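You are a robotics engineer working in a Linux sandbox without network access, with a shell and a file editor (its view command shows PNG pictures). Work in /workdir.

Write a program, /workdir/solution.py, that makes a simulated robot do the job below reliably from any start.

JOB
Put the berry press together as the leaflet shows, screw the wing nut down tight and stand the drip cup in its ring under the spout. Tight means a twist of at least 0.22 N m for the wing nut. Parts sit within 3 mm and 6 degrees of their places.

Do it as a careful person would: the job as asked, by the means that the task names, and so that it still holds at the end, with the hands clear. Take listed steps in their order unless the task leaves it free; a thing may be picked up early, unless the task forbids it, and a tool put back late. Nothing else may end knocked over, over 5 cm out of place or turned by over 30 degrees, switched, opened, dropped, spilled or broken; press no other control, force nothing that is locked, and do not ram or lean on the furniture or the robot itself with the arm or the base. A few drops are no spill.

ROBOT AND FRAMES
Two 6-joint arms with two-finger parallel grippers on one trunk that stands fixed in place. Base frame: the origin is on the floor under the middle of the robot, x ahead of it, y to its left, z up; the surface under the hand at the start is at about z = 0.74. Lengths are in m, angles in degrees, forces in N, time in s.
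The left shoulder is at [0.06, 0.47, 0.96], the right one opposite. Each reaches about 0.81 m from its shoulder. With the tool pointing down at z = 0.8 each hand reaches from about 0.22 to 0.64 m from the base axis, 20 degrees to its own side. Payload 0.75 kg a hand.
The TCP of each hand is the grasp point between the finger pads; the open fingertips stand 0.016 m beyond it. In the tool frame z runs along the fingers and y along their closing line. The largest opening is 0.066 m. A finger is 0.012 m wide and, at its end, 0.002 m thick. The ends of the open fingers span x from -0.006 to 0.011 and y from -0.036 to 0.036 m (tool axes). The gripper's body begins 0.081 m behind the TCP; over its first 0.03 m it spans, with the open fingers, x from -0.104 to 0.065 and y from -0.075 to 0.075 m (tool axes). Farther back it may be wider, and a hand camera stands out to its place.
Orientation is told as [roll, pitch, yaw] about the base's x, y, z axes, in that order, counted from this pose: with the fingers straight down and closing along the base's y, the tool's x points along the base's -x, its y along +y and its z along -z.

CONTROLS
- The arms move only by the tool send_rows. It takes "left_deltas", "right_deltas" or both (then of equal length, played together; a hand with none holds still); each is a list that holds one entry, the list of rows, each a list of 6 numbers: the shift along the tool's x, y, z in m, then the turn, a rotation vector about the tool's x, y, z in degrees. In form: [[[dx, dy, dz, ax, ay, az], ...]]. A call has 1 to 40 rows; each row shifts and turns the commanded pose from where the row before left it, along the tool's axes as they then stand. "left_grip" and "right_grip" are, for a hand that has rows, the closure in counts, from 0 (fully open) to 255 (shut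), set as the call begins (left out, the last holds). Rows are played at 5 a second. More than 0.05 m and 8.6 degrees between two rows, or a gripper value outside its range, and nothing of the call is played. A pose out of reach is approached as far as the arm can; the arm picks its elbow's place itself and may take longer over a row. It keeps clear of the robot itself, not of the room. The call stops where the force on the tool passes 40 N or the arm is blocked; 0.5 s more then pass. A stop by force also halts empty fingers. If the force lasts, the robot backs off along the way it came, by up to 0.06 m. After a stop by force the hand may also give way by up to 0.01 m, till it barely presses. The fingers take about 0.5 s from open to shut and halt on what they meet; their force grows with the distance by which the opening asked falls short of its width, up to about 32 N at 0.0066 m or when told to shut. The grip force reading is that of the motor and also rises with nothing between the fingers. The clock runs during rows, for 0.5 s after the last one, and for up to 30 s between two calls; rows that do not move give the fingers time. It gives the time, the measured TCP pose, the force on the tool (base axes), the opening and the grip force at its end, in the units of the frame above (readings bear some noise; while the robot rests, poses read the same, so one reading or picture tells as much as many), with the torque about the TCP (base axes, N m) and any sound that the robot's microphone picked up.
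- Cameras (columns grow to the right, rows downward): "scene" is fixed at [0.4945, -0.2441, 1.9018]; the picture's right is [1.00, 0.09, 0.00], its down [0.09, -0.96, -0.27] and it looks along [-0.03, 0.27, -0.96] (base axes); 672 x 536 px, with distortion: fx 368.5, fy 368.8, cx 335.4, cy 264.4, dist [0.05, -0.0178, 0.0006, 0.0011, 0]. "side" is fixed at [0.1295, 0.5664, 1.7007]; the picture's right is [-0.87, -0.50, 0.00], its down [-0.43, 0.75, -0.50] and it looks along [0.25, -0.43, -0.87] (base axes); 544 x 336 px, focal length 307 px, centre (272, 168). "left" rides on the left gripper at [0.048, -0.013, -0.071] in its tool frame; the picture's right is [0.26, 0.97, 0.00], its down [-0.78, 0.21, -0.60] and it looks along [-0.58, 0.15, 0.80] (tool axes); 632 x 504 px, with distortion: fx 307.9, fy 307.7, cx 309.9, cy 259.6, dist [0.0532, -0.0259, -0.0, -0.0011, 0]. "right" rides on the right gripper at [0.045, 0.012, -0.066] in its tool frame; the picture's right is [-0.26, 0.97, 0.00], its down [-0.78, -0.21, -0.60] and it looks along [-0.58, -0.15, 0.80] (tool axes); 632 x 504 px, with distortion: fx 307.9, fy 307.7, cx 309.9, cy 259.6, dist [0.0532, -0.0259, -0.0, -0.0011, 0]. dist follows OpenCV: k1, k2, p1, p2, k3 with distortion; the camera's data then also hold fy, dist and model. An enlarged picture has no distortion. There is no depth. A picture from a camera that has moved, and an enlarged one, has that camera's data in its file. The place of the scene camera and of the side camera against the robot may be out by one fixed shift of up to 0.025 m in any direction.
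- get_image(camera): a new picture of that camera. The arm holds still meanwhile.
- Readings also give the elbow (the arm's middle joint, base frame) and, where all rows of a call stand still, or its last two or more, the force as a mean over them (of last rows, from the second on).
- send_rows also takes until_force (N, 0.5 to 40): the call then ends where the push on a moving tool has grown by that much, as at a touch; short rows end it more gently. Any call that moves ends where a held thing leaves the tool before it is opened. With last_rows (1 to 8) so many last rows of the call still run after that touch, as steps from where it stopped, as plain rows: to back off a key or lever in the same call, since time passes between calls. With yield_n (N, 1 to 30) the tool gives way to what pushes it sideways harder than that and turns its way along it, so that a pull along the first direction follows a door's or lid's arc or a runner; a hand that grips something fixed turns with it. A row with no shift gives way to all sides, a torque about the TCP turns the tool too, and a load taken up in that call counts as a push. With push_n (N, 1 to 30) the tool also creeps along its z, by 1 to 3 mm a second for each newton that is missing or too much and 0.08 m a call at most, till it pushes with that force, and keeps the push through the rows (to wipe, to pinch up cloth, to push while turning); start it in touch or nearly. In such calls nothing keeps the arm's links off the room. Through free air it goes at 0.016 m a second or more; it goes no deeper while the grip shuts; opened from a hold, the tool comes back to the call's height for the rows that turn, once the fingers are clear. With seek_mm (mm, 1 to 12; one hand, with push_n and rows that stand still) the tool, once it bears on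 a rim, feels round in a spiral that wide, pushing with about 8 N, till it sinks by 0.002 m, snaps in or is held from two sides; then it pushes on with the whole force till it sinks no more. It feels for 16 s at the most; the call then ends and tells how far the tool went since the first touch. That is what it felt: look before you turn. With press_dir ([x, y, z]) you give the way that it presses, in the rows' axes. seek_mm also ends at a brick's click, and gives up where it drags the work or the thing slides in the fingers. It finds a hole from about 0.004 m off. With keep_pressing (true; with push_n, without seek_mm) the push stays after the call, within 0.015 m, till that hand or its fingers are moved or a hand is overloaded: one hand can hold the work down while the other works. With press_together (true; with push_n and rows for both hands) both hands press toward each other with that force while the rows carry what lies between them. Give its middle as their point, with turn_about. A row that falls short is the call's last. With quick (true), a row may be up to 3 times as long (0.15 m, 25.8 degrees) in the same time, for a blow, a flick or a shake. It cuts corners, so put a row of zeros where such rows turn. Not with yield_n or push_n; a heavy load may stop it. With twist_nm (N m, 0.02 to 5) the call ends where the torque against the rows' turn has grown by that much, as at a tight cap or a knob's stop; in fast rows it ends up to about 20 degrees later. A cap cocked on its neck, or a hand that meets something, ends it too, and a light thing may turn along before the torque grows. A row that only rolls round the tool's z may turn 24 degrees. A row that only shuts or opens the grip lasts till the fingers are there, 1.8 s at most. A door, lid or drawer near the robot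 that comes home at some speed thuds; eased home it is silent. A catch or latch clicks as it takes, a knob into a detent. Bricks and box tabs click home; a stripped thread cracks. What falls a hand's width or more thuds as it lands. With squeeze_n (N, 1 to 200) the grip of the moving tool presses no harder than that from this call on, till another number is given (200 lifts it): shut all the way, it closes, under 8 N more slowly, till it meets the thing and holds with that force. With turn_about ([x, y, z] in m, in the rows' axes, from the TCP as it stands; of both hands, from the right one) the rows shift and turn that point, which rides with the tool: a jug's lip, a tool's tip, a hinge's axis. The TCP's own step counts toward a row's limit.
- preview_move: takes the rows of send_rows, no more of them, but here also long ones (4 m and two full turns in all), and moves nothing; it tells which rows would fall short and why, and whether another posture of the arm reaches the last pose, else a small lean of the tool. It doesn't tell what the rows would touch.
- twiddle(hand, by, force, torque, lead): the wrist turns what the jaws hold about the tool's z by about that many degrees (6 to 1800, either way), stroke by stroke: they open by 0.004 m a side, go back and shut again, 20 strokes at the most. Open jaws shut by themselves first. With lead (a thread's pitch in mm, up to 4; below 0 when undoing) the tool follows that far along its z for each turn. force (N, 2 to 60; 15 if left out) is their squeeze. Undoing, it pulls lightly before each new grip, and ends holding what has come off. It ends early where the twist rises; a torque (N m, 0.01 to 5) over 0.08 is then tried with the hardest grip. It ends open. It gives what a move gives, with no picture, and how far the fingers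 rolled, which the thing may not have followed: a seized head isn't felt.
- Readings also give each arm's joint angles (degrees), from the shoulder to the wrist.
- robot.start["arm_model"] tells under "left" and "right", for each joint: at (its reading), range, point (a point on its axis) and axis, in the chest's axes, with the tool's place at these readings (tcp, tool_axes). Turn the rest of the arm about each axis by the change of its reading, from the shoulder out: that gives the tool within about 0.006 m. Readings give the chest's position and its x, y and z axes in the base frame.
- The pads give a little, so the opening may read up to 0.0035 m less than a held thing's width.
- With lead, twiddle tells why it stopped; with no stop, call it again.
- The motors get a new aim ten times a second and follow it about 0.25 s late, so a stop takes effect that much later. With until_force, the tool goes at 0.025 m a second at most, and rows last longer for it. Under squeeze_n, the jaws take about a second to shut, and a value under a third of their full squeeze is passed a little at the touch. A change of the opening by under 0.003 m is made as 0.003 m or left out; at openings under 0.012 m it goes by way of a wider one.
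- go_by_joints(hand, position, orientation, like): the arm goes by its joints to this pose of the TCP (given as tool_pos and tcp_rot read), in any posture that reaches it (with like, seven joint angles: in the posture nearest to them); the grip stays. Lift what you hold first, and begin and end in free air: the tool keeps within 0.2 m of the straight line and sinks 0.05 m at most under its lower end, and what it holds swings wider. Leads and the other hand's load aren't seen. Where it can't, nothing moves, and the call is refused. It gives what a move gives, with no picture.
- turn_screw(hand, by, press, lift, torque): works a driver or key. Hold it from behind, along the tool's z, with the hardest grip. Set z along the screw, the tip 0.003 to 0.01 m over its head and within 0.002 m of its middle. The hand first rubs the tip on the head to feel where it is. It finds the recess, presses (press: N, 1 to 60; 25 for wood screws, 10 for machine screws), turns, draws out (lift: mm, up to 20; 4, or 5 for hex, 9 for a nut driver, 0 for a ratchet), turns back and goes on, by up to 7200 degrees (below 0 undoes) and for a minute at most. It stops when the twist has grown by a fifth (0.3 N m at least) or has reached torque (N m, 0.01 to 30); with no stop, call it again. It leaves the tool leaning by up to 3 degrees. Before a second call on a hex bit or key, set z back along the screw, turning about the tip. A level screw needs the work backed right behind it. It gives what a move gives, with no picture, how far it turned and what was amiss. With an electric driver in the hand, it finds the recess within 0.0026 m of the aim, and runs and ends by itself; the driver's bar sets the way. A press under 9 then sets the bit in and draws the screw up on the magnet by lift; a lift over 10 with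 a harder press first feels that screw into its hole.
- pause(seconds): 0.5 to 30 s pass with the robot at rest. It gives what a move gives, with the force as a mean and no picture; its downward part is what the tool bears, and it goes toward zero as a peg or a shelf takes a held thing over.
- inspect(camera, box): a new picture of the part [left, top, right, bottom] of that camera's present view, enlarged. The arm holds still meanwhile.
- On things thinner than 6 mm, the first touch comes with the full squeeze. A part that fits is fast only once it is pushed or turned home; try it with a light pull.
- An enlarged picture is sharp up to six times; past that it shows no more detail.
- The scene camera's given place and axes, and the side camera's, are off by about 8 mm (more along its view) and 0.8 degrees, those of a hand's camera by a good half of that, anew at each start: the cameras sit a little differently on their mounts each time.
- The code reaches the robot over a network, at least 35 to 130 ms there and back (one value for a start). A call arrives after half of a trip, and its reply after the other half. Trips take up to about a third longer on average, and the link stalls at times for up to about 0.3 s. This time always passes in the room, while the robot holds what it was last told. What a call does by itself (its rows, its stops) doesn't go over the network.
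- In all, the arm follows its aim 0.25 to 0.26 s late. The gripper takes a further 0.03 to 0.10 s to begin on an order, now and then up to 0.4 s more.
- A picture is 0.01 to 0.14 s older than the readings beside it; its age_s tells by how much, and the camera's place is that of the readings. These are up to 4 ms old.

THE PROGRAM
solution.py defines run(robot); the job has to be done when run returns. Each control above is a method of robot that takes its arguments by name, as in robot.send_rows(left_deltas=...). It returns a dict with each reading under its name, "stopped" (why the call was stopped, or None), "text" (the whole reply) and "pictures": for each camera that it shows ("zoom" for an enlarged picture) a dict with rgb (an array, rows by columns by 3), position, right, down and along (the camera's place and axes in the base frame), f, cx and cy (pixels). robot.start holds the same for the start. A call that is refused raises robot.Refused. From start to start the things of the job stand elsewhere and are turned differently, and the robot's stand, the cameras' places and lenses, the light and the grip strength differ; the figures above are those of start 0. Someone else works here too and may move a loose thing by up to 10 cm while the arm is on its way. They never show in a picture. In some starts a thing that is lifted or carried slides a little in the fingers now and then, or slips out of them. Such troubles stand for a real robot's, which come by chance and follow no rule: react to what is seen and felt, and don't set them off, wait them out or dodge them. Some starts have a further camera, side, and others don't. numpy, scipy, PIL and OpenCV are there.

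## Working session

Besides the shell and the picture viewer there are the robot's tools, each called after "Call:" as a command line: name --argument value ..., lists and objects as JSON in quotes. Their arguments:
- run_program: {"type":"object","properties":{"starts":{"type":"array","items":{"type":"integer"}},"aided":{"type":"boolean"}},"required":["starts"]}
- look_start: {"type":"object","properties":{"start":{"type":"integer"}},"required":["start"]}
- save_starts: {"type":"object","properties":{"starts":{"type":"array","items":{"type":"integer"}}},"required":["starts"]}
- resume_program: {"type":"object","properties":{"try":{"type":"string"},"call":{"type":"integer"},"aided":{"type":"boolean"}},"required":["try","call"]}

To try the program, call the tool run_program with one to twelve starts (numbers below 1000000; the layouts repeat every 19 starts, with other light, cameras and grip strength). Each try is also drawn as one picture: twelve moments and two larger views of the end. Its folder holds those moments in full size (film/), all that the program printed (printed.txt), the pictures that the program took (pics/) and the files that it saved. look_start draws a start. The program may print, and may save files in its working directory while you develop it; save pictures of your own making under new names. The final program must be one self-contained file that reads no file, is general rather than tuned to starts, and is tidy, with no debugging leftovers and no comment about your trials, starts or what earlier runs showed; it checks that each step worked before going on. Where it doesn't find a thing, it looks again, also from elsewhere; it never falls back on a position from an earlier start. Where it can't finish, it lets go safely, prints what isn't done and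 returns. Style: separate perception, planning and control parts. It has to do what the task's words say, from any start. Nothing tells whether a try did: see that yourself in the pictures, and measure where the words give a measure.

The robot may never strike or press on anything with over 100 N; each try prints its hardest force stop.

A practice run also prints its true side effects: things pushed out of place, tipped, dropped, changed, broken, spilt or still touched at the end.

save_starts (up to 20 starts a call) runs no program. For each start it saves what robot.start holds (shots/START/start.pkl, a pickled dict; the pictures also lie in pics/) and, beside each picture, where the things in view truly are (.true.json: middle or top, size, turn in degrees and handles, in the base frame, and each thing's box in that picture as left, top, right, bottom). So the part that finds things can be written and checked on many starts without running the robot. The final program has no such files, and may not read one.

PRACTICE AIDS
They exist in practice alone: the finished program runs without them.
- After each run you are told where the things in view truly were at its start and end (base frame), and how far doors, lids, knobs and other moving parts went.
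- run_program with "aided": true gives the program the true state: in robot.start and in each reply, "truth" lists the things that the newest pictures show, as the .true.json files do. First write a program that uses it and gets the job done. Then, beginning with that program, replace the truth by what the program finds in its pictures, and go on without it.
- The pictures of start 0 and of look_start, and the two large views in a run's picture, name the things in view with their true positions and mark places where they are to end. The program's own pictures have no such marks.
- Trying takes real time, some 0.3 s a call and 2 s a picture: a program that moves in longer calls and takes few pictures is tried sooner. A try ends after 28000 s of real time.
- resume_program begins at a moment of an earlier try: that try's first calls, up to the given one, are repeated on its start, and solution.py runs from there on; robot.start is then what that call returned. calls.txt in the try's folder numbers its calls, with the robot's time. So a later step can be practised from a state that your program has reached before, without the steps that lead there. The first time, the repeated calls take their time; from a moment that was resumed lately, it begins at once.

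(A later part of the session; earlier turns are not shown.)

```bash
cd /workdir; cat src/60_job*
```

```text
# ======================================================================================
# Control: the steps of the job
# ======================================================================================

PARKED = {"left": np.array([35, -30, 75, 0, 100, 0]) * DEG, "right": np.array([-35, -30, 75, 0, 100, 0]) * DEG}

FINAL_TWIST = 0.40  # N m: well over the leaflet's 0.22, and too little to drag the press along

SEARCH_POINTS = np.array([(x, y, TABLE_Z) for x, y in ((0.3, 0.1), (0.3, 0.45), (0.55, 0.5), (0.58, 0.2))])

TRIAL_RADII = np.array([0, 0, 1, 1, 1.2, 1.4, 0, 1.6, 1.8, 2, 1, 2.2, 2.4, 2.6, 1.5, 2.8, 3, 3.2]) * MM


class Job:
    def __init__(self, robot):
        self.arms = {hand: Arm(robot, hand) for hand in HANDS}
        self.eyes = Eyes(robot)
        self.world, self.planner, self.active = None, None, None
        self.goals, self.tight, self.troubles, self.searched = [], False, [], {}

    def travel(self, arm, q):
        """Moves an arm through free air, once the other is out of the way."""
        if self.active is not arm:
            self.park()
        self.active = arm
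        if np.isnan(q).any():
            raise Trouble(f"the {arm.name} arm cannot reach")
        arm.follow(self.planner.route(arm, q))

    def park(self):
        """Takes the working arm out of the way and out of the scene camera's view."""
        arm = self.active
        if arm is not None:
            if not arm.has_part():
                arm.held, end = None, self.planner.way_out(arm)
                if end is not None:
                    arm.through([end], free=False)
            arm.follow(self.planner.route(arm, PARKED[arm.name]))
            arm.anchor()
        self.active = None

    def prepare(self):
        """Clears the view, surveys the table and measures the errors of both arms."""
        if self.world is None:
            for arm in self.arms.values():
                arm.follow([arm.q - np.array([0, 8, 0, 0, 0, 0]) * DEG, PARKED[arm.name]])
            self.eyes.survey()
            self.world = self.eyes.world
            self.planner = Planner(self.world, {hand: arm.kin for hand, arm in self.arms.items()})
        for arm in self.arms.values():
            arm.calibration = self.world.calibration
            self.calibrate(arm)
        for hand, arm in self.arms.items():
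            arm.kin = self.planner.kinematics[hand] = arm.kin.with_limits(arm.offsets, arm.offsets)
        self.eyes.settle_survey()
        self.goals = [goal for step in leaflet_goals(self.world.press) for goal in self.planner.hardest_first(step)]
        return True

    def calibrate(self, arm):
        """Looks at the press from three different postures, and from more if it is hard to make out."""
        visited, good = [], 0
        for distances in ((0.30, 0.26, 0.28), (0.24, 0.33)):
            looks = []
            for distance in distances:
                visited.append(self.planner.new_vantage(arm, apply(self.world.press, DISH_FLOOR * Z), distance, visited))
                self.travel(arm, visited[-1])
                looks.append((self.eyes.hand_view(arm), copy.copy(arm)))
            self.eyes.learn_mount(arm, [view for view, _ in looks])
            for view, then in looks:
                then.camera = arm.camera
                good += self.eyes.calibrate(then, view)
                log("offsets", arm.name, r1(arm.offsets, 1 / DEG), r1(then.q, 1 / DEG, 0))  #D
            if good >= 2:
                return
        raise Trouble(f"the {arm.name} hand's camera does not find the press")

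    def approach(self, plan, parts):
        """Has a chain of holds planned for one of the parts, and goes over it with a hand near that part.

        Returns the chain, or None if there is none.
        """
        chain, planner = plan(parts), self.planner.stretched()
        for _ in range(4):
            if chain is None:
                break
            log("=====", describe(chain))  #D
            take = chain[0]
            arm, part, tool = self.arms[take.hand], take.site, take.tool(take.pose)
            self.travel(arm, planner.stand_off(arm, take))
            part.fresh = False
            self.eyes.see_part(arm, part, neighbours=True)
            chain = plan([part], [arm.name], tool) or plan(parts)
            if chain and (chain[0].hand, chain[0].site) == (arm.name, part):
                take = chain[0]
                near = shifted(take.tool(take.pose), 1.2 * APPROACH * take.room)
                if (np.linalg.norm(step_between(tool, near)[3:]) > 25 * DEG
                        or planner.line_gap(arm, near, take.opening) < 2 * MM):
                    self.travel(arm, planner.stand_off(arm, take))
                log("chain", describe(chain))  #D
                return chain
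        return None

    def reach(self, take):
        """Brings the fingers to just in front of a part, after a last look at it; returns the tool's pose on it."""
        arm, part = self.arms[take.hand], take.site
        relative = inverse(part.T) @ take.pose
        arm.set_opening(take.opening)
        arm.through([shifted(take.tool(take.pose), share * APPROACH * take.room) for share in (1.2, 1)], 20 * MM)
        self.eyes.see_part(arm, part)
        check_truth(self, part, "near")  #D
        tool = take.tool(part.T @ relative)
        arm.through([shifted(tool, distance * MM * take.room) for distance in (30, 18)])
        arm.through([shifted(tool, 6 * MM * take.room)])
        return tool

    def drag(self, hold):
        """Hooks a fingertip into a part and slides it along the table."""
        arm, part, shift = self.arms[hold.hand], hold.site, hold.lift[0]
        tool = self.reach(hold)
        hooked = shifted(tool, -HOOK_DEPTH * Z)
        log("drag from", r1(arm.miss(tool, FINGERTIP)), r1(arm.force, 1), r1(arm.q, 1 / DEG), r1(hold.lift[0]))  #D
        arm.through([tool, hooked], 4 * MM, free=False)
        log("hooked", r1(arm.miss(tool, FINGERTIP)), r1(arm.force, 1))  #D
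        snap("hooked", self.eyes.hand_view(arm), [])  #D
        arm.through([shifted(hooked, shift)], 5 * MM, free=False)
        log("dragged", r1(arm.miss(shifted(tool, shift), FINGERTIP)), r1(arm.force, 1))  #D
        snap("dragged", self.eyes.hand_view(arm), [])  #D
        arm.through([shifted(tool, shift + APPROACH * Z)], free=False)
        self.survey(part.kind)
        if any(np.linalg.norm(other.middle - part.middle) < 10 * MM for other in self.world.loose(part.kind)):
            raise Trouble(f"the {part.kind.name} has not followed the fingertips")

    def pick(self, take):
        """Takes up a part."""
        arm, part = self.arms[take.hand], take.site
        part.T = take.pose
        tool = self.reach(take)
        arm.through([tool], free=False)
        log("at part", r1(arm.pose[:3, :3].T @ arm.miss(tool, PAD)))  #D
        arm.close(take.width, 12 if part.kind is CUP else 200)
        log("closed", r1([arm.opening, take.width]))  #D
        if not -4.5 * MM < arm.opening - take.width < 3 * MM:
            arm.release(take)
            self.world.letdowns.append(part)
            raise Trouble(f"the fingers did not close on the {part.kind.name}")
        arm.held, arm.take, arm.grasp = part, take, pinched(part, inverse(part.T) @ arm.pose, take.grasp)
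        arm.through([shifted(tool, step) for step in take.lift], free=False)
        if part.kind is HOOP:
            self.check_grasp(arm, self.eyes.hand_view(arm))

    def check_grasp(self, arm, view):
        """Looks at the part in the fingers; tells whether it can be made out. A hoop that has begun to tip will go on."""
        seen = self.eyes.see_held(arm, view)
        swivel = angle_between(arm.grasp[:3, 2], arm.take.grasp[:3, 2])
        if arm.held.kind is HOOP and swivel > (12 + 3 * len(self.troubles)) * DEG:
            snap("droop", view, [(arm.held.shape, arm.held_pose)])  #D
            raise Trouble("the hoop hangs down in the fingers")
        return seen

    def lay_back(self, arm):
        """Leaves the held part where it was taken."""
        first, *onward = self.planner.way_back(arm)
        self.travel(arm, arm.kin.solve(first))
        arm.through(onward or [first], 8 * MM, free=False)
        arm.release(arm.take)

    def sight(self, arm, put):
        """Looks at the held part and the press; returns the part's seat as it appears to this arm."""
        for _ in range(2):
            view = self.eyes.hand_view(arm)
            held = self.check_grasp(arm, view)
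            press = self.eyes.see_press(arm, view) if put.site.in_press else None
            keep_look(self, arm, view, press)  #D
            if press is None:
                return put.pose
            if held and press.quality > 0.5:
                return press.T @ inverse(self.world.press) @ put.pose
            if held and press.seen < 0.05:
                return put.pose
        raise Trouble(f"the {arm.held.kind.name} and its place cannot be made out")

    def hover(self, arm, put):
        """Carries the held part to the start of its approach; returns its seat as seen from there."""
        first = put.site.approach[0]
        self.travel(arm, arm.kin.solve(arm.holding_at(shifted(put.pose, first), 8 * MM)))
        arm.through([arm.holding_at(shifted(put.pose, first))])
        return self.sight(arm, put)

    def feel_in(self, arm, put, seat):
        """Tries spots round the seat, lightly, till the part passes the rim; returns the seat where it did."""
        entry, setbacks = put.site.entry, min(len(self.troubles), 3)
        for k, radius in enumerate(TRIAL_RADII):
            spot = shifted(seat, (1 + 0.25 * setbacks) * radius * turn((2.4 * k + len(self.troubles)) * Z) @ X)
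            for height in (6, 3, 1) if k % 3 == 0 else (3, 1):
                arm.through([arm.holding_at(spot, entry + height * MM)])
            log("try", k, off(arm, seat))  #D
            if arm.lower(spot, max(entry - 11 * MM, -3 * MM)) < entry - min(6 * MM, 0.6 * entry):
                log("in", k, off(arm, seat))  #D
                return spot
            arm.through([arm.holding_at(spot, entry + (6 if k % 3 < 2 else 10) * MM)], 4 * MM, free=False)
            if k % 3 == 2:
                seat = self.sight(arm, put)
        raise Trouble(f"the {arm.held.kind.name} does not go in")

    def insert(self, arm, put, seat):
        """Takes the held part from the start of its approach down onto its seat."""
        goal = put.site
        arm.through([arm.holding_at(shifted(seat, shift)) for shift in goal.approach[:-1]])
        arm.through([arm.holding_at(shifted(seat, goal.approach[-1]))])
        if arm.is_caught():
            raise Trouble(f"the {arm.name} hand is caught on the way to the {goal.kind.name}'s place")
        seat = self.sight(arm, put)
        checkpoint(self, goal.name, put=put, seat=seat)  #D
        if goal.in_press:
            seat = self.feel_in(arm, put, seat)
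            for _ in range(6):
                before = arm.height_over(seat)
                if before < 9 * MM or arm.lower(seat, 4 * MM, 10 * MM) > before - 3 * MM:
                    break
        height = arm.lower(seat, -3 * MM if goal.in_press else -24 * MM)
        log("down", off(arm, seat))  #D
        if goal.in_press and height > np.clip(goal.entry - 10 * MM, 7 * MM, 18 * MM):
            raise Trouble(f"the {goal.kind.name} does not go all the way down")
        if height < -15 * MM:
            raise Trouble(f"nothing bears the {goal.kind.name} there")
        arm.through([arm.holding_at(seat, height - 1 * MM)], free=False)

    def put(self, put, goal):
        """Leaves the held part where planned. If it has moved in the fingers, its way to the goal is planned anew."""
        arm = self.arms[put.hand]
        for _ in range(3):
            seat = self.hover(arm, put)
            slip = step_between(put.grasp @ frame(PAD), arm.grasp @ frame(PAD))
            log("slip", rs(slip))  #D
            if np.linalg.norm(slip[:3]) < 4 * MM and np.linalg.norm(slip[3:]) < 5 * DEG:
                break
            planned, put = put, self.planner.plan_held(arm, goal, put.site is goal) or put
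            log("anew", describe([put]))  #D
            if put is planned:
                break
        else:
            seat = self.hover(arm, put)
        try:
            self.insert(arm, put, seat)
        except Trouble:
            arm.through([arm.holding_at(shifted(seat, shift)) for shift in put.site.approach[::-1]], free=False)
            raise
        self.let_go(arm, put)

    def let_go(self, arm, put):
        part, goal = arm.held, put.site
        part.T = put.pose if goal.in_press else self.world.rest(part.kind, arm.held_pose, 9 * Z)
        part.placed, part.fresh, goal.part = goal.in_press, False, part
        arm.release(put)
        if goal.in_press and not self.eyes.sits(arm, part):
            self.inspect(arm, goal)

    def inspect(self, arm, goal):
        """Looks from elsewhere at a part that was not seen to sit. If it then turns up loose, its goal is open again."""
        part, visited = goal.part, [arm.q]
        for _ in range(2):
            visited.append(self.planner.new_vantage(arm, part.middle, 0.2, visited))
            self.travel(arm, visited[-1])
            if self.eyes.sits(arm, part):
                return
        log("DOUBT", goal.name)  #D
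        part.placed = False
        self.survey()
        if sum(other.kind is part.kind for other in self.world.parts) == part.kind.count:
            goal.part = None
            raise Trouble(f"the {part.kind.name} has not stayed in its place")
        part.placed, goal.doubtful = True, True
        self.world.parts.append(part)

    def run_down(self, arm, crank, nut):
        """Cranks the nut down its thread till about a turn is left; returns its foot as it appears to this arm."""
        T = self.eyes.see_nut(arm, nut)
        angle = heading(T) + 90 * DEG
        angle += math.pi * (np.dot([math.cos(angle), math.sin(angle), 0], crank.axes[:, 2]) < 0)
        for rise in (40, 22, 0):
            arm.through([crank.tool(T[:3, 3] + rise * MM * Z, angle)], free=rise > 0)
        for _ in range(9):
            turns = min((nut.T[2, 3] - self.world.press[2, 3] - STACK_TOP - 2.2 * MM) / PITCH, 1)
            if turns < 0.1:
                return T[:3, 3]
            shares = np.linspace(0, turns, math.ceil(36 * turns) + 1)[1:]
            arm.through([crank.tool(T[:3, 3] - share * PITCH * Z, angle - share * 2 * math.pi) for share in shares],
                        10 * MM, free=False)
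            if turns < 1:
                return T[:3, 3] - turns * PITCH * Z
            T = self.eyes.see_nut(arm, nut)
            if abs(wrap(angle - 12 * DEG - heading(T), math.pi)) > 35 * DEG:
                raise Trouble("the wing nut has not followed the fingertips")
        raise Trouble("the wing nut does not go down its thread")

    def draw_tight(self, arm, crank, foot, friction):
        """Pushes the wing on in short steps, each from where the fingertips have got to, till the twist is high enough."""
        bias, swing = friction
        twist, spun, before = 0.0, 0.0, apply(arm.pose, FINGERTIP) - foot
        for _ in range(110):
            lever_arm = apply(arm.pose, FINGERTIP) - foot
            angle, radius = math.atan2(lever_arm[1], lever_arm[0]), np.linalg.norm(lever_arm[:2])
            ahead = np.array([math.sin(angle), -math.cos(angle), 0])
            twist = radius * ((bias - arm.force) @ ahead - abs(swing @ ahead))
            spun, before = spun + (lever_arm - before) @ ahead / crank.RADIUS, lever_arm
            log("  draw", round(angle / DEG), round(spun / DEG), r1([radius, lever_arm[2]]), "twist", round(twist, 2), r1(arm.force, 1), r1(arm.miss(arm.aimed_pose, FINGERTIP)))  #D
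            if twist > FINAL_TWIST:
                return
            if spun > 2.2 * 2 * math.pi or np.linalg.norm(arm.miss(arm.aimed_pose, FINGERTIP)) > 75 * MM:
                break
            stray = crank.tip(foot - Z * PITCH * min(spun / (2 * math.pi), 1), angle) - foot - lever_arm
            stride = 6.5 * MM if twist < 0.15 else (6.5 - 3.5 * abs(unit(swing) @ ahead)) * MM
            arm.through([shifted(arm.aimed_pose, stride * ahead + 0.5 * stray)], free=False)
        raise Trouble("the wing nut does not get tight")

    def tighten(self, nut):
        """Screws the nut down with the shut fingertips behind one of its wings."""
        crank = self.planner.crank(nut.T[:3, 3])
        arm = self.arms[crank.hand]
        over = crank.tool(nut.T[:3, 3] + 40 * MM * Z, math.atan2(*(nut.T[:3, 3] - arm.kin.shoulder)[1::-1]))
        self.travel(arm, arm.kin.solve(over))
        arm.set_opening(0)
        friction = arm.friction()
        try:
            self.draw_tight(arm, crank, self.run_down(arm, crank, nut), friction)
        finally:
            eased = shifted(arm.pose, 4 * MM * unit(np.cross(Z, arm.pose[:3, 3] - nut.middle)))
            arm.through([eased], free=False)
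            arm.through([shifted(eased, 40 * MM * Z), over], free=False)
        self.eyes.see_nut(arm, nut)
        if nut.T[2, 3] - self.world.press[2, 3] > STACK_TOP + 4 * MM:
            raise Trouble("the wing nut is stuck above the washer")
        self.tight = True
        self.survey()
        return True

    def next_goal(self, kind):
        return next(goal for goal in self.goals if goal.kind is kind and goal.part is None)

    def carry(self, parts, planner, away=()):
        """Takes one of the parts one stage on its way; tells whether there was a way."""
        goal = self.next_goal(parts[0].kind)
        chain = self.approach(functools.partial(planner.plan, goal, away=away), parts)
        if chain:
            self.pick(chain[0])
            self.put(chain[1], goal)
        return bool(chain)

    def pull(self, parts):
        """Drags one of the parts into reach; tells whether there was a way."""
        chain = self.approach(self.planner.drag, parts)
        if chain:
            self.drag(chain[0])
        return bool(chain)

    def fetch(self, parts, away=()):
        """Moves one of the parts on; tells whether there was a way. For a far one the arm stretches, or drags it."""
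        means = [lambda: self.carry(parts, self.planner.stretched(), away), lambda: self.pull(parts)]
        if len(self.troubles) % 2:
            means.reverse()
        return self.carry(parts, self.planner, away) or any(attempt() for attempt in means)

    def make_room(self, parts, goal):
        """Carries off a part that may be in the way; tells whether there was one."""
        others, points = self.planner.in_the_way(parts, goal)
        return any(self.carry([other], self.planner, points) for other in others[:4])

    def find(self, kind):
        """The loose parts of a kind. If none is known, looks again from above and then with the hands' cameras."""
        if not self.world.loose(kind):
            self.survey(kind)
        for arm, point in itertools.product(self.arms.values(), SEARCH_POINTS):
            if self.world.loose(kind):
                break
            with contextlib.suppress(Trouble):
                side, visited = np.sign(arm.kin.shoulder[1]), self.searched.setdefault((arm.name, *point), [])
                visited.append(self.planner.new_vantage(arm, point * [1, side, 1], 0.3, visited))
                self.travel(arm, visited[-1])
                arm.set_opening(FULL_OPENING)
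                self.eyes.search(arm, kind)
        if not self.world.loose(kind):
            raise Missing(f"no {kind.name} is to be found")
        return self.world.loose(kind)

    def advance(self, goal):
        """Makes one move toward a goal; tells whether it is met."""
        if goal.part is None:
            parts = self.find(goal.kind)
            if not (self.fetch(parts) or self.make_room(parts, goal)):
                raise Missing(f"no {goal.kind.name} can be brought to its place")
        return goal.part is not None

    def look_ahead(self):
        """Gets a part out from behind the press while it can still be reached; tells whether all is done that can be."""
        return not any(self.fetch([part], [self.world.press[:3, 3]]) for part in self.planner.shadowed(self.goals))

    def recover(self, direct):
        """Gets back to a known state: a held part is built in, or else put down and the table looked over again."""
        arm = self.active
        if arm is not None and arm.has_part():
            goal = self.next_goal(arm.held.kind)
            direct = direct and goal is next(other for other in self.goals if other.part is None)
            put = None if goal.kind is HOOP else self.planner.plan_held(arm, goal, direct)
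            if put is None:
                self.lay_back(arm)
            else:
                self.put(put, goal)
            if goal.part is not None:
                return
        if self.world is not None:
            self.survey()

    def survey(self, wanted=None):
        """Clears the view and looks the table over again."""
        self.park()
        before = self.world.press
        self.eyes.survey(wanted)
        for goal in self.goals:
            goal.seat = self.world.press @ inverse(before) @ goal.seat

    def persist(self, name, step, tries):
        """Repeats a step till it tells that it is done, and recovers from trouble on the way."""
        self.troubles, upset = [], False
        for _ in range(tries):
            try:
                if upset:
                    self.recover(direct=len(self.troubles) % 2)
                upset = False
                if step():
                    return
            except (Trouble, np.linalg.LinAlgError) as trouble:
                print(f"{name}: {trouble}")
                log("TROUBLE", name, trouble)  #D
                self.troubles, upset = self.troubles + [trouble], True
                if sum(isinstance(earlier, Missing) for earlier in self.troubles) == 3:
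                    break
        raise Trouble(f"{name} did not work out")

    def assemble(self):
        self.persist("looking round", self.prepare, 3)
        checkpoint(self, "ready")  #D
        with contextlib.suppress(Trouble):
            self.persist("looking ahead", self.look_ahead, 8)
        for goal in self.goals:
            log("#####", goal.name)  #D
            self.persist(goal.name, functools.partial(self.advance, goal), 20)
            if goal.kind is NUT:
                checkpoint(self, "nut on")  #D
                with contextlib.suppress(Trouble):
                    self.persist("tightening", functools.partial(self.tighten, goal.part), 5)

    def finish(self):
        """Sets down what a hand still holds, takes the hands clear and tells what is not done."""
        for _ in range(2):
            with contextlib.suppress(Trouble):
                if self.active is not None and self.active.has_part():
                    self.recover(direct=False)
        with contextlib.suppress(Trouble):
            self.park()
        undone = [goal.name for goal in self.goals if goal.part is None] if self.goals else ["all steps"]
        undone += ["tightening the wing nut"] * (not self.tight)
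        unsure = [goal.name for goal in self.goals if goal.doubtful]
        print("Not done: " + ", ".join(undone) if undone else "The press is together, the nut is tight, the cup is in its ring.")
        if unsure:
            print("Built in, but not seen to sit: " + ", ".join(unsure))


def pinched(part, touch, planned):
    """The tool's pose in a part's frame once the fingers have squared and centred the part between them."""
    if part.kind.fold:
        touch = turned_about(touch, apply(touch, PAD), turn_vector(turn_between(touch[:3, 1], planned[:3, 1])))
    across = touch[:3, 1]
    return shifted(touch, across * (across @ (apply(planned, PAD) - apply(touch, PAD))))


def run(robot):
    job = Job(robot)
    try:
        job.assemble()
    except Trouble as trouble:
        print(f"Giving up: {trouble}")
    finally:
        job.finish()
```

```bash
cd /workdir; cat src/42_planner*
```

```text
# ======================================================================================
# Planning: grasps, reach and clearance
# ======================================================================================

TRUNK = Item(Shape({None: [box((-300, 175), (-620, 620), (500, 838))]}), np.eye(4))
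APPROACH = 40 * MM
GAPS = np.array([11, 7.5, 4.5]) * MM
NEVER = np.inf
RELAY_COST = 1.5
HOOK_DEPTH = 5 * MM


def posture_cost(kin, tools):
    """How awkward it is for an arm to take these poses; NEVER where it cannot."""
    q = kin.solve(tools)
    fold, roll, pitch = (q[..., 2] - kin.bend) / DEG, np.abs(q[..., 3]) / DEG, q[..., 4] / DEG
    able = (kin.margin(q) > 3.5 * DEG) & (fold > 18) & (fold < 138) & (roll < 125) & (pitch > 14)
    cost = (np.maximum(50 - fold, 0) / 28) ** 2 + (np.maximum(35 - pitch, 0) / 25) ** 2 + 0.3 * (roll / 90) ** 2
    return np.where(able, cost, NEVER)


def backed(tool, distance):
    return shifted(tool, -distance * tool[:3, 2])


def clearance(points, radii, items, floor=TABLE_Z, enough=40 * MM):
    """The least gap between the balls and the items or the table, for each row of balls."""
    gaps = np.minimum(points[..., 2] - radii - floor, enough)
    radii = np.broadcast_to(radii, gaps.shape)
    for item in items:
        near = np.linalg.norm(points - item.middle, axis=-1) < item.shape.radius + radii + enough
        if near.any():
            gaps[near] = np.minimum(gaps[near], item.distance(points[near]) - radii[near])
    return gaps.min(-1)


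def hand_at(tools, opening):
    """The hand's balls at each of the poses."""
    middles, radii = hand_balls(round(min(opening, FULL_OPENING) / MM))
    return np.array([apply(T, middles) for T in tools]), radii


def arm_at(kin, tools, opening):
    """The balls of the hand and the forearm at each of the poses."""
    points, radii = hand_at(tools, opening)
    forearms = [np.linspace(*kin.chain(q)[1][2:4], 7)[1:-1] for q in kin.solve(np.array(tools))]
    return np.concatenate([points, forearms], axis=1), np.r_[radii, np.full(5, FOREARM_RADIUS)]


def crowding(kin, tools, opening, items):
    """Cost of the arm's nearness to things at the poses. It may come close to what is under the fingertips."""
    points, radii = arm_at(kin, tools, opening)
    points = np.array([points, points + 4.5 * MM * Z]).reshape(2, -1, 3)
    touch, gap = clearance(points, np.tile(radii, len(tools)), items, enough=10 * MM)
    if touch < 0.4 * MM or gap < 1.2 * MM:
        return NEVER
    return (max(5 * MM - gap, 0) / (3 * MM)) ** 2 + (10 * MM - gap) / (16 * MM)


class Grasps:
    """Ways to hold a part: poses of the tool in the part's frame, widths and costs."""

    def __init__(self, rows):
        self.tools, self.widths, self.costs = map(np.array, zip(*rows))


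@functools.lru_cache(maxsize=None)
def grasps_of(kind):
    """Each pinch of a kind of part, with the tool tilted about the line along which it closes."""
    rows, body = [], Item(kind.shape, np.eye(4))
    tilts = np.arange(-135, 136, 7.5) if kind is STAVE else np.arange(-60, 61, 5)
    for (point, closing, width, cost), tilt in itertools.product(kind.pinches, tilts * DEG):
        across = turn(Z * (closing or 0) * DEG) @ X
        ahead = turn(across * tilt) @ -Z
        R, pad = np.c_[np.cross(across, ahead), across, ahead], np.array(point) * MM
        pad[2] = max(pad[2], (1.6 + 7 * math.cos(tilt) + 5 * abs(math.sin(tilt))) * MM)
        if kind is STAVE and closing and abs(tilt) > 25 * DEG:
            pad[0] = -3 * MM * np.sign(ahead[0])
        tool = frame(pad - R @ PAD, R)
        if clearance(*hand_at([tool], (width + 3) * MM), [body], -NEVER)[0] > 0:
            out_of_sight = apply(inverse(tool), body.middle)[0] < -40 * MM
            rows.append((tool, width * MM, cost + 1.5 * out_of_sight))
    return Grasps(rows)


@functools.lru_cache(maxsize=None)
def touches():
    """Poses of the tool in which the lowest corner of its shut fingertips, or of an open one, is at the origin."""
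    rows = []
    for bearing, tilt, roll in itertools.product(range(0, 360, 12), range(22, 56, 4), range(0, 360, 30)):
        R = turn(Z * bearing * DEG) @ turn(Y * tilt * DEG) @ turn(Z * roll * DEG) @ TOOL_DOWN
        corner = FINGERTIP - np.sign(R[2].round(3)) * [4.8 * MM, 1.7 * MM, 0]
        rows += [(frame(-R @ (corner + side * FULL_OPENING / 2 * Y), R), abs(side) * FULL_OPENING, 0.0)
                 for side in (-1, 0, 1) if side * R[2, 1] < 0.01]
    return Grasps(rows)


class Hold:
    """One way for an arm to take a part at a site or leave it there, where the part has the given pose.

    A skewed tool is turned about the vertical, so that its closing fingers swivel the part.
    Checking adds the fingers' opening, the direction in which the hand has room, and the steps of a lift or drag.
    """

    def __init__(self, hand, site, pose, grasp, width, skew):
        self.hand, self.site, self.pose, self.grasp, self.width, self.skew = hand, site, pose, grasp, width, skew
        self.opening, self.room, self.lift, self.cost = None, None, None, NEVER

    def tool(self, pose):
        return turned_about(pose @ self.grasp, apply(pose @ self.grasp, PAD), Z * self.skew)


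class Holds:
    """All holds that are within reach at some sites, each of which offers some poses of the part.

    Reach, also along the displacements in way, is reckoned at once. check(hold) adds the cost of crowding on demand.
    """

    def __init__(self, kinematics, grasps, sites, poses, way, check, skews=(0.0,)):
        self.grasps, self.sites, self.poses = grasps, sites, np.concatenate(poses)
        self.check, self.checked = check, {}
        up = np.einsum("kj,gji->kgi", self.poses[:, 2, :3], grasps.tools[:, :3, :3])
        heights = self.poses[:, 2] @ grasps.tools[:, :, 3].T - TABLE_Z
        k, g = np.nonzero((up[..., 2] < -math.cos(73 * DEG)) & ((up @ BULGES.T).min(-1) + heights > 17 * MM))
        leaning = (np.arccos(np.minimum(-up[k, g, 2], 1)) / (50 * DEG)) ** 2 * np.where(up[k, g, 0] < 0, 1.2, 0.7)
        columns = []
        for hand, skew in itertools.product(kinematics, skews):
            tools = self.poses[k] @ grasps.tools[g]
            pads = tools[:, :3] @ np.r_[PAD, 1]
            tools[:, :3, :3] = turn(Z * skew) @ tools[:, :3, :3]
            tools[:, :3, 3] = pads - tools[:, :3, :3] @ PAD
            costs = np.zeros(len(k))
            for step in (np.eye(4), *way):
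                able = costs < NEVER
                costs[able] = np.maximum(costs[able], posture_cost(kinematics[hand], step @ tools[able]))
            costs += leaning + grasps.costs[g] / 2 + abs(skew) / (25 * DEG)
            columns.append(np.c_[costs, k, 2 * g + HANDS.index(hand), np.full(len(k), skew)][costs < NEVER])
        self.cost, pose, grip, self.skew = np.concatenate(columns).T.copy()
        self.pose, self.grip = pose.astype(int), grip.astype(int)
        self.site = np.repeat(np.arange(len(sites)), [len(offer) for offer in poses])[self.pose]

    def confirm(self, n):
        """An entry as a hold, with its full cost."""
        if n not in self.checked:
            g, hand = divmod(self.grip[n], 2)
            hold = Hold(HANDS[hand], self.sites[self.site[n]], self.poses[self.pose[n]], self.grasps.tools[g],
                        self.grasps.widths[g], self.skew[n])
            self.cost[n] += self.check(hold)
            hold.cost, self.checked[n] = self.cost[n], hold
        return self.checked[n]

    def prefer(self, tool):
        """Makes the holds dearer the more their tool is turned from the given pose, if there is one."""
        if tool is not None:
            turned = self.poses[self.pose, :3, :3] @ self.grasps.tools[self.grip // 2, :3, :3]
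            self.cost += 0.5 * np.minimum(np.linalg.norm(turned - tool[:3, :3], axis=(1, 2)), 1)

    def as_takes(self):
        return self, self.site, self.grip

    def as_puts(self):
        return self, self.grip, self.site


def cheapest_chain(layers, bound=NEVER):
    """A cheap chain of one hold from each layer, with its cost, or None if there is none below the bound.

    A layer has holds, and for each the numbers that link it to the layers before and after.
    """
    if not all(len(holds.cost) for holds, _, _ in layers):
        return None, NEVER
    nodes, best = 1 + max(links.max() for _, *both in layers for links in both), (None, NEVER)
    for tries in itertools.count():
        totals, onward = [], np.zeros(nodes)
        for holds, before, after in reversed(layers):
            totals.insert(0, holds.cost + onward[after])
            onward = np.full(nodes, NEVER)
            np.minimum.at(onward, before, totals[0])
        if onward.min() >= min(bound, best[1] - 0.2 - 0.01 * tries):
            return best
        node, entries = onward.argmin(), []
        for (holds, before, after), total in zip(layers, totals):
            entries.append((holds, np.where(before == node, total, NEVER).argmin()))
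            node = after[entries[-1][1]]
        if all(holds.confirm(n).cost < NEVER for holds, n in entries[:1] + entries[:0:-1]):
            chain = [holds.confirm(n) for holds, n in entries]
            if sum(hold.cost for hold in chain) < min(bound, best[1]):
                best = chain, sum(hold.cost for hold in chain)


class Planner:
    """Plans chains of holds: take, put on a free spot, take again, and so on, and put in place."""

    def __init__(self, world, kinematics):
        self.world, self.kinematics = world, kinematics

    def stretched(self):
        """A planner that goes closer to the joints' limits."""
        return Planner(self.world, {hand: kin.with_limits(-1.6 * DEG, 1.6 * DEG) for hand, kin in self.kinematics.items()})

    def obstacles(self, without=()):
        return self.world.items(without) + [TRUNK]

    def find_room(self, hold, tool, items, gaps):
        """Chooses how far the fingers open and which way the hand comes and goes; returns the cost."""
        kin, back, best = self.kinematics[hold.hand], -tool[:3, 2], NEVER
        directions = [(0, back)] + [(0.3, unit(back + Z)), (0.5, Z)] * bool(back[2] < 0.95)
        for k, gap in enumerate(gaps + 14 * MM * abs(math.sin(hold.skew))):
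            opening = min(hold.width + 2 * gap, FULL_OPENING)
            there = crowding(kin, [tool], opening, items) if 0.35 * k < best else NEVER
            for extra, direction in directions:
                tools = [shifted(tool, APPROACH * share * direction) for share in (0, 0.3, 0.65, 1.2)]
                postures = posture_cost(kin, np.array(tools))
                extra += 0.35 * k + postures.max() - min(postures.min(), 100)
                if extra + there < best:
                    cost = extra + max(there, crowding(kin, tools[1:], opening, items))
                    if cost < best:
                        best, hold.opening, hold.room = cost, opening, direction
        return best

    def find_lift(self, hold, tool, pose, items):
        """Chooses the steps by which the part is lifted clear; returns the cost."""
        kin, points = self.kinematics[hold.hand], apply(pose, hold.site.kind.points)
        touching = min(clearance(points, 0.0, items), 1 * MM) - 1 * MM
        outward = unit((points.mean(0) - self.world.press[:3, 3]) * [1, 1, 0])
        inward = unit((kin.shoulder - points.mean(0)) * [1, 1, 0])
        firsts = (12 * MM * Z, -25 * MM * tool[:3, 2], 30 * MM * outward + 6 * MM * Z, 20 * MM * inward + 8 * MM * Z)
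        for k, first in enumerate(firsts):
            hold.lift = [first, first + 25 * MM * Z, first + 55 * MM * Z]
            tools = [shifted(tool, step) for step in hold.lift]
            if (posture_cost(kin, np.array(tools)).max() < NEVER
                    and clearance(points + np.array([first / 2] + hold.lift)[:, None], 0.0, items).min() > touching
                    and crowding(kin, tools, hold.width, items) < NEVER):
                return 0.4 * k
        return NEVER

    def takes(self, parts, hands=HANDS):
        """The holds that pick up one of the parts where it is."""
        kind, levels = parts[0].kind, {part: self.world.misfit(part.kind, part.T) * Z for part in parts}

        def check(hold):
            pose, others = shifted(hold.pose, -levels[hold.site]), self.obstacles([hold.site])
            tool = hold.tool(pose)
            swivelled = tool @ inverse(hold.grasp)
            if hold.skew and (kind is STAVE and pose[2, 2] > 0.5 and hold.width > 20 * MM
                              or clearance(apply(swivelled, kind.points) + 3 * MM * Z, 0.0, others) < 1 * MM):
                return NEVER
            cost = self.find_room(hold, tool, others + [Item(kind.shape, pose)], GAPS)
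            return cost + self.find_lift(hold, tool, swivelled, others) if cost < NEVER else NEVER

        skews = np.array([0, 13, -13, 26, -26, 39, -39] if kind in (STAVE, HOOP) else [0]) * DEG
        return Holds({hand: self.kinematics[hand] for hand in hands}, grasps_of(kind), parts,
                     [part.T @ kind.turns for part in parts], [], check, skews)

    def take_cost(self, part):
        return cheapest_chain([self.takes([part]).as_takes()])[1]

    def puts(self, goals, items, hands=HANDS, grasps=None):
        """The holds that set a part down at one of the goals, which differ only in their seats."""
        kind, way = goals[0].kind, goals[0].way()

        def check(hold):
            kin, tool = self.kinematics[hold.hand], hold.tool(hold.pose)
            if np.abs(np.diff(kin.solve(np.array(way) @ tool), axis=0)).max() > 60 * DEG:
                return NEVER
            cost = self.find_room(hold, tool, items + [Item(kind.shape, hold.pose)], GAPS[1:])
            return max(cost, crowding(kin, np.array(way) @ tool, hold.width, items)) if cost < NEVER else NEVER

        return Holds({hand: self.kinematics[hand] for hand in hands}, grasps or grasps_of(kind), goals,
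                     [goal.seat @ goal.turns for goal in goals], way, check)

    def hardest_first(self, goals):
        """Sorts the goals of one step so that those come first which their neighbours would hinder most."""
        def hardship(goal):
            neighbours = [Item(other.kind.shape, other.seat) for other in goals if other is not goal]
            alone, among = (cheapest_chain([self.puts([goal], self.obstacles() + extra).as_puts()])[1]
                            for extra in ([], neighbours))
            return min(among, 6) + min(alone, 9)

        if len(goals) > 1:
            goals = sorted(goals, key=hardship, reverse=True)
            del goals[0].approach[0]
        return goals

    def plan(self, goal, parts, hands=HANDS, near=None, away=()):
        """The cheapest chain of holds that brings one of the parts to the goal, or None.

        First holds that are turned like the tool's pose near are preferred. If points are given
        in away, the part first goes to a free spot far from them.
        """
        items = self.obstacles(parts if len(parts) == 1 else ())
        takes, puts = self.takes(parts, hands), self.puts([goal], items)
        takes.prefer(near)
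        best, cost = (None, NEVER) if len(away) else cheapest_chain([takes.as_takes(), puts.as_puts()])
        if cost < 4 or None in (cheapest_chain([takes.as_takes()])[0], cheapest_chain([puts.as_puts()])[0]):
            return best
        spots = self.free_spots(goal.kind, items, any(part.T[2, 2] < 0.9 for part in parts), away)
        spots = self.puts(spots, items) if spots else None
        for relays in (1, 2) if spots else ():
            layers = [takes.as_takes()] + [spots.as_puts(), spots.as_takes()] * relays + [puts.as_puts()]
            chain, total = cheapest_chain(layers, cost - relays * (RELAY_COST + 0.5))
            if chain:
                best, cost = chain, total + relays * RELAY_COST
        return best

    def plan_held(self, arm, goal, direct):
        """The hold with which an arm can leave the part as it has it, at the goal or else on a free spot; or None."""
        items, grasp = self.obstacles([arm.held]), Grasps([(arm.grasp, arm.take.width, 0)])
        chain = cheapest_chain([self.puts([goal], items, [arm.name], grasp).as_puts()])[0] if direct else None
        spots = [] if chain else self.free_spots(goal.kind, items, True)
        if spots:
            down = self.puts(spots, items, [arm.name], grasp).as_puts()
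            onward = [self.puts(spots, items).as_takes(), self.puts([goal], items).as_puts()]
            chain = cheapest_chain([down] + onward)[0] or cheapest_chain([down])[0]
        return chain[0] if chain else None

    def way_back(self, arm):
        """Poses of the tool that lay the held part down where it was, on an arc round its far end, as it may hang down."""
        tool, hanging = arm.take.tool(arm.held.T), arm.held_pose @ np.r_[arm.held.shape.middle, 1]
        span = 2.1 * (arm.held.middle - apply(tool, PAD)) * [1, 1, 0]
        droop = angle_between(hanging[:3] - apply(arm.pose, PAD), -Z)
        poses = np.array([shifted(tool, (1 - math.cos(angle)) * span + (np.linalg.norm(span) * math.sin(angle) + rise) * Z)
                          for angle, rise in np.linspace((np.clip(110 * DEG - droop, 0, 90 * DEG), 40 * MM), (0, 3 * MM), 10)])
        return poses[(arm.kin.margin(arm.kin.solve(poses)) > 0) | (np.arange(10) == 9)]

    def drag_ends(self, part):
        """Shifts along which a part can slide to where it is easier to take, with their costs, cheapest first."""
        start, others, ends = part.T, self.obstacles([part]), []
        points = apply(start, part.kind.points)
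        points[:, 2] = np.maximum(points[:, 2], points[:, 2].min() + 4.5 * MM)
        least = min(clearance(points, 0.0, others), 4 * MM) - 1 * MM
        for direction in circle(1, 0, 16):
            for length in np.arange(20, 141, 20) * MM:
                passed = points + direction * (length - np.array([[[0]], [[10 * MM]]]))
                if clearance(passed, 0.0, others).min() < least or not self.world.on_table(
                        (part.middle + direction * (length + 20 * MM))[None])[0]:
                    break
                if round(length / MM) in (40, 80, 120):
                    part.T = shifted(start, direction * length)
                    ends.append((self.take_cost(part) + length / (80 * MM), direction * length))
                    part.T = start
        return sorted((end for end in ends if end[0] < NEVER), key=lambda end: end[0])

    def drag(self, parts, hands=HANDS, near=None):
        """A chain of one hold with which a fingertip hooks one of the parts and drags it into reach, or None."""
        reacher = self.stretched()
        for part in parts:
            others, hooks = self.obstacles([part]), apply(part.T, part.kind.hooks)
            ends = self.drag_ends(part) if len(hooks) and self.take_cost(part) > 3 else []

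            def check(hold):
                kin, tool = reacher.kinematics[hold.hand], hold.tool(hold.pose)
                cost = reacher.find_room(hold, shifted(tool, 3 * MM * Z), others + [part], np.zeros(1))
                for end_cost, shift in ends if cost < NEVER else ():
                    hold.lift, tools = [shift], [shifted(tool, shift * share) for share in (0, 0.25, 0.5, 0.75, 1)]
                    if (angle_between(shift, (hold.pose[:3, 3] - part.middle) * [1, 1, 0]) < 75 * DEG
                            and posture_cost(kin, frame(-HOOK_DEPTH * Z) @ np.array(tools)).max() < NEVER):
                        extra = crowding(kin, tools + [shifted(tools[-1], APPROACH * Z)], hold.width, others)
                        if extra < NEVER:
                            return max(cost, extra) + end_cost - ends[0][0]
                return NEVER

            if ends:
                holds = Holds({hand: reacher.kinematics[hand] for hand in hands}, touches(), [part],
                              [np.array([frame(point) for point in hooks])], [frame(-HOOK_DEPTH * Z)], check)
                holds.prefer(near)
                chain = cheapest_chain([holds.as_takes()])[0]
                if chain:
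                    return chain
        return None

    def shadowed(self, goals):
        """The loose parts that no hand could take once the goals for the kinds before theirs are met."""
        world, found = copy.copy(self.world), []
        world.parts = [part for part in self.world.parts if part.placed]
        for kind, group in itertools.groupby(goals, lambda goal: goal.kind):
            found += [part for part in self.world.loose(kind)
                      if kind is not STAVE and Planner(world, self.kinematics).take_cost(part) > 6]
            world.parts += [Item(kind.shape, goal.seat, kind) for goal in group]
        return found

    def in_the_way(self, parts, goal):
        """Loose parts near the given ones or their goal, nearest first."""
        points = np.array([part.middle for part in parts] + [goal.seat[:3, 3]])
        gaps = {other: other.distance(points).min() for other in self.world.parts if not other.placed and other not in parts}
        return sorted((other for other in gaps if gaps[other] < 0.14), key=gaps.get), points

    def free_spots(self, kind, items, lying, away=()):
        """Goals for setting a part down for a while: upright, and for a stave also lying if asked."""
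        postures = [upright((0, 0, 0), yaw * DEG) for yaw in (np.arange(0, 180, 22.5) if kind.fold else [0])]
        spots = [shifted(T, place) for place in self.free_places(kind.radius, items, away) for T in postures]
        if lying and kind is STAVE:
            on_face = frame((-kind.height / 2, 0, 7 * MM), turn(Y * 90 * DEG))
            on_edge = frame((0, kind.height / 2, 16 * MM), turn(X * 90 * DEG))
            spots += [upright(place, yaw * DEG) @ T for place in self.free_places(42 * MM, items, away)
                      for yaw in range(0, 360, 30) for T in (on_face, on_edge)]
        return [free_spot(kind, seat) for seat in spots]

    def free_places(self, radius, items, away):
        """Level places with room round them, well spread over the known part of the table."""
        grid = self.world.level_places(radius + 6 * MM)
        reaches = np.array([np.linalg.norm((grid - kin.shoulder)[:, :2], axis=1) for kin in self.kinematics.values()])
        grid = grid[(reaches.min(0) > 0.22) & (reaches.min(0) < 0.64)]
        for point in away:
            grid = grid[np.linalg.norm(grid[:, :2] - point[:2], axis=1) > 0.16]
        column = np.vstack([circle(radius, z) for z in np.arange(30, 110, 19) * MM] + [30 * MM * Z])
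        loose = [item for item in items if item.kind]
        room = np.minimum(clearance(grid[:, None] + column, 0.0, items, 0, 28 * MM),
                          clearance(grid[:, None] + 5 * MM * Z, radius, loose, -NEVER, 28 * MM))
        far = np.max([np.linalg.norm(grid - kin.shoulder, axis=1) for kin in self.kinematics.values()], axis=0)
        places = []
        for k in np.argsort(0.1 * far - room):
            if room[k] > 14 * MM and all(np.linalg.norm(grid[k] - other) > 0.035 + 0.2 * max(far[k] - 0.72, 0)
                                         for other in places):
                places.append(grid[k])
        return places

    def crank(self, foot):
        """The most upright way for a hand to crank the nut."""
        choices = []
        for (hand, kin), tilt, azimuth, roll in itertools.product(self.kinematics.items(), range(0, 55, 5), (-15, 0, 15),
                                                                  (0, 180)):
            facing = math.atan2(*(foot - kin.shoulder)[1::-1]) + azimuth * DEG
            crank = Crank(hand, turn(Z * facing) @ turn(-Y * tilt * DEG) @ turn(Z * roll * DEG) @ TOOL_DOWN)
            tools = np.array([crank.tool(foot + Z * up * MM, angle * DEG) for up in (-14, 40) for angle in range(0, 360, 30)])
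            cost = posture_cost(kin, tools).max() + ((tilt + 9 * (roll > 0)) / 40) ** 2 + abs(azimuth) / 100
            choices.append((cost, crank))
        cost, crank = min(choices, key=lambda pair: pair[0])
        if cost == NEVER:
            raise Trouble("no hand can reach round the wing nut")
        return crank

    def stand_off(self, arm, take):
        """Joint angles for a pose well back from a take, with the part in view and a clear way to it."""
        tool, items, choices = take.tool(take.pose), self.obstacles(), []
        near, righting = shifted(tool, APPROACH * take.room), turn_vector(turn_between(tool[:3, 2], -Z))
        for share, back, up in itertools.product((0, 0.3, 0.55), (100, 75, 130, 50), (10, 40, 70)):
            T = shifted(backed(turned_about(tool, apply(tool, PAD), share * righting), back * MM), up * MM * Z)
            way, sight = between(near, T, 20 * MM), apply(inverse(T @ arm.camera), take.site.middle)
            if (posture_cost(self.kinematics[arm.name], np.array(way)).max() < NEVER and arm.straight([near] + way)
                    and angle_between(sight, Z) < 31 * DEG):
                gaps = clearance(*hand_at(way, take.opening), items, enough=25 * MM)
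                cost = share + abs(back + up - 115) / 100 + (25 - gaps[-1] / MM) / 10 + max(5 - gaps.min() / MM, 0) / 2
                choices.append((cost, T))
        return arm.kin.solve(min(choices, key=lambda pair: pair[0], default=(0, near))[1])

    def line_gap(self, arm, T, opening):
        """The least gap that a hand keeps on the straight way to a pose, past its first millimetres."""
        way = between(arm.aimed_pose, T, 10 * MM)
        if not arm.straight([arm.aimed_pose] + way):
            return -NEVER
        return clearance(*hand_at(way, opening), self.obstacles([arm.held]), enough=20 * MM).min()

    def way_out(self, arm):
        """A pose a little way off, to which a hand can withdraw from among things; None if there is no need or way."""
        T = arm.aimed_pose
        if self.line_gap(arm, T, arm.opening) >= 20 * MM:
            return None
        ends = [shifted(T, 45 * MM * unit(Z * up - T[:3, 2] * (1 - up))) for up in (0, 0.5, 1)]
        gaps = [self.line_gap(arm, end, arm.opening) for end in ends]
        return ends[np.argmax(gaps)] if max(gaps) > -NEVER else None

    def route(self, arm, target):
        """Joint vectors that take an arm to the target's, high over the table and clear of everything.

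        A held part is given room to swivel in the fingers.
        """
        start, items = arm.aimed_q, self.obstacles([arm.held])
        middles, radii = hand_balls(round(arm.opening / MM))
        if arm.held is not None:
            carried = apply(inverse(arm.grasp), arm.held.kind.points[::2])
            droop = 2 * MM + 0.25 * np.linalg.norm(carried - PAD, axis=1)
            middles, radii = np.vstack([middles, carried]), np.r_[radii, droop]
        radii = np.r_[radii, np.full(3, 45 * MM)]

        def slack(path):
            count = np.ceil(np.abs(np.diff(path, axis=0)).max(1) / (3 * DEG)).astype(int) + 1
            chains = [arm.kin.chain(q) for a, b, n in zip(path, path[1:], count) for q in np.linspace(a, b, n)]
            points = np.array([np.vstack([apply(T, middles), np.linspace(joints[2], joints[3], 4)[1:]])
                               for T, joints, _ in chains])
            gaps = clearance(points, radii, items, TABLE_Z + 75 * MM, 30 * MM)
            way = np.r_[0, np.cumsum(np.linalg.norm(np.diff(points[:, 0], axis=0), axis=1))]
            needed = np.minimum(gaps[0] + 0.2 * way, gaps[-1] + 0.2 * (way[-1] - way)) - 2 * MM
            return (gaps - np.minimum(needed, 25 * MM)).min()

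        lifts = np.array([(0, up, fold, 0, 0, 0) for up, fold in ((0, 0), (-9, 0), (-20, 10), (-22, 0), (-42, 22))]) * DEG
        paths = [np.array([start, start + a, target + b, target]) for a in lifts for b in lifts]
        paths = sorted((path for path in paths if arm.kin.margin(path[1:3]).min() > 0 and path[1:3, 2].max() < 152 * DEG
                        and arm.kin.outreach(path[1:3]).min() > 0.09),
                       key=lambda path: np.abs(np.diff(path[:, :3], axis=0)).max(1).sum())
        rated = []
        for path in paths:
            rated.append((slack(path), path))
            if rated[-1][0] >= 0:
                break
        worst, path = max(rated, key=lambda pair: pair[0], default=(-NEVER, None))
        if worst < -12 * MM:
            raise Trouble(f"there is no clear way for the {arm.name} arm")
        return path[1:]

    def vantages(self, arm, point, distance, margin):
        """Poses of the tool, with their costs, from which its camera looks at a point."""
        cameras = []
        for slope, azimuth, roll in itertools.product((12, 28, 44), range(0, 360, 30), range(0, 360, 30)):
            R = turn(Z * azimuth * DEG) @ turn(Y * slope * DEG) @ turn(Z * roll * DEG) @ TOOL_DOWN
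            cameras.append(frame(point - distance * R[:, 2], R @ turn(-X * 14 * DEG)))
        tools = np.array(cameras) @ inverse(arm.camera)
        costs = posture_cost(arm.kin, tools)
        for k in np.flatnonzero(costs < NEVER):
            if clearance(*hand_at(tools[k:k + 1], arm.opening), self.obstacles(), TABLE_Z + 50 * MM, margin)[0] < margin:
                costs[k] = NEVER
        return tools[costs < NEVER], costs[costs < NEVER]

    def new_vantage(self, arm, point, distance, visited):
        """Joint angles for a look at a point, as unlike the visited ones as can be."""
        tools, costs = self.vantages(arm, point, distance, 50 * MM)
        if not len(tools):
            raise Trouble(f"the {arm.name} hand cannot get a view")
        joints = arm.kin.solve(tools)
        novelty = [np.linalg.norm(np.minimum(np.abs(joints - q), 60 * DEG), axis=1) for q in visited]
        return joints[np.argmin(costs - (1.5 * np.min(novelty, axis=0) if visited else -np.abs(joints[:, 5])))]
```

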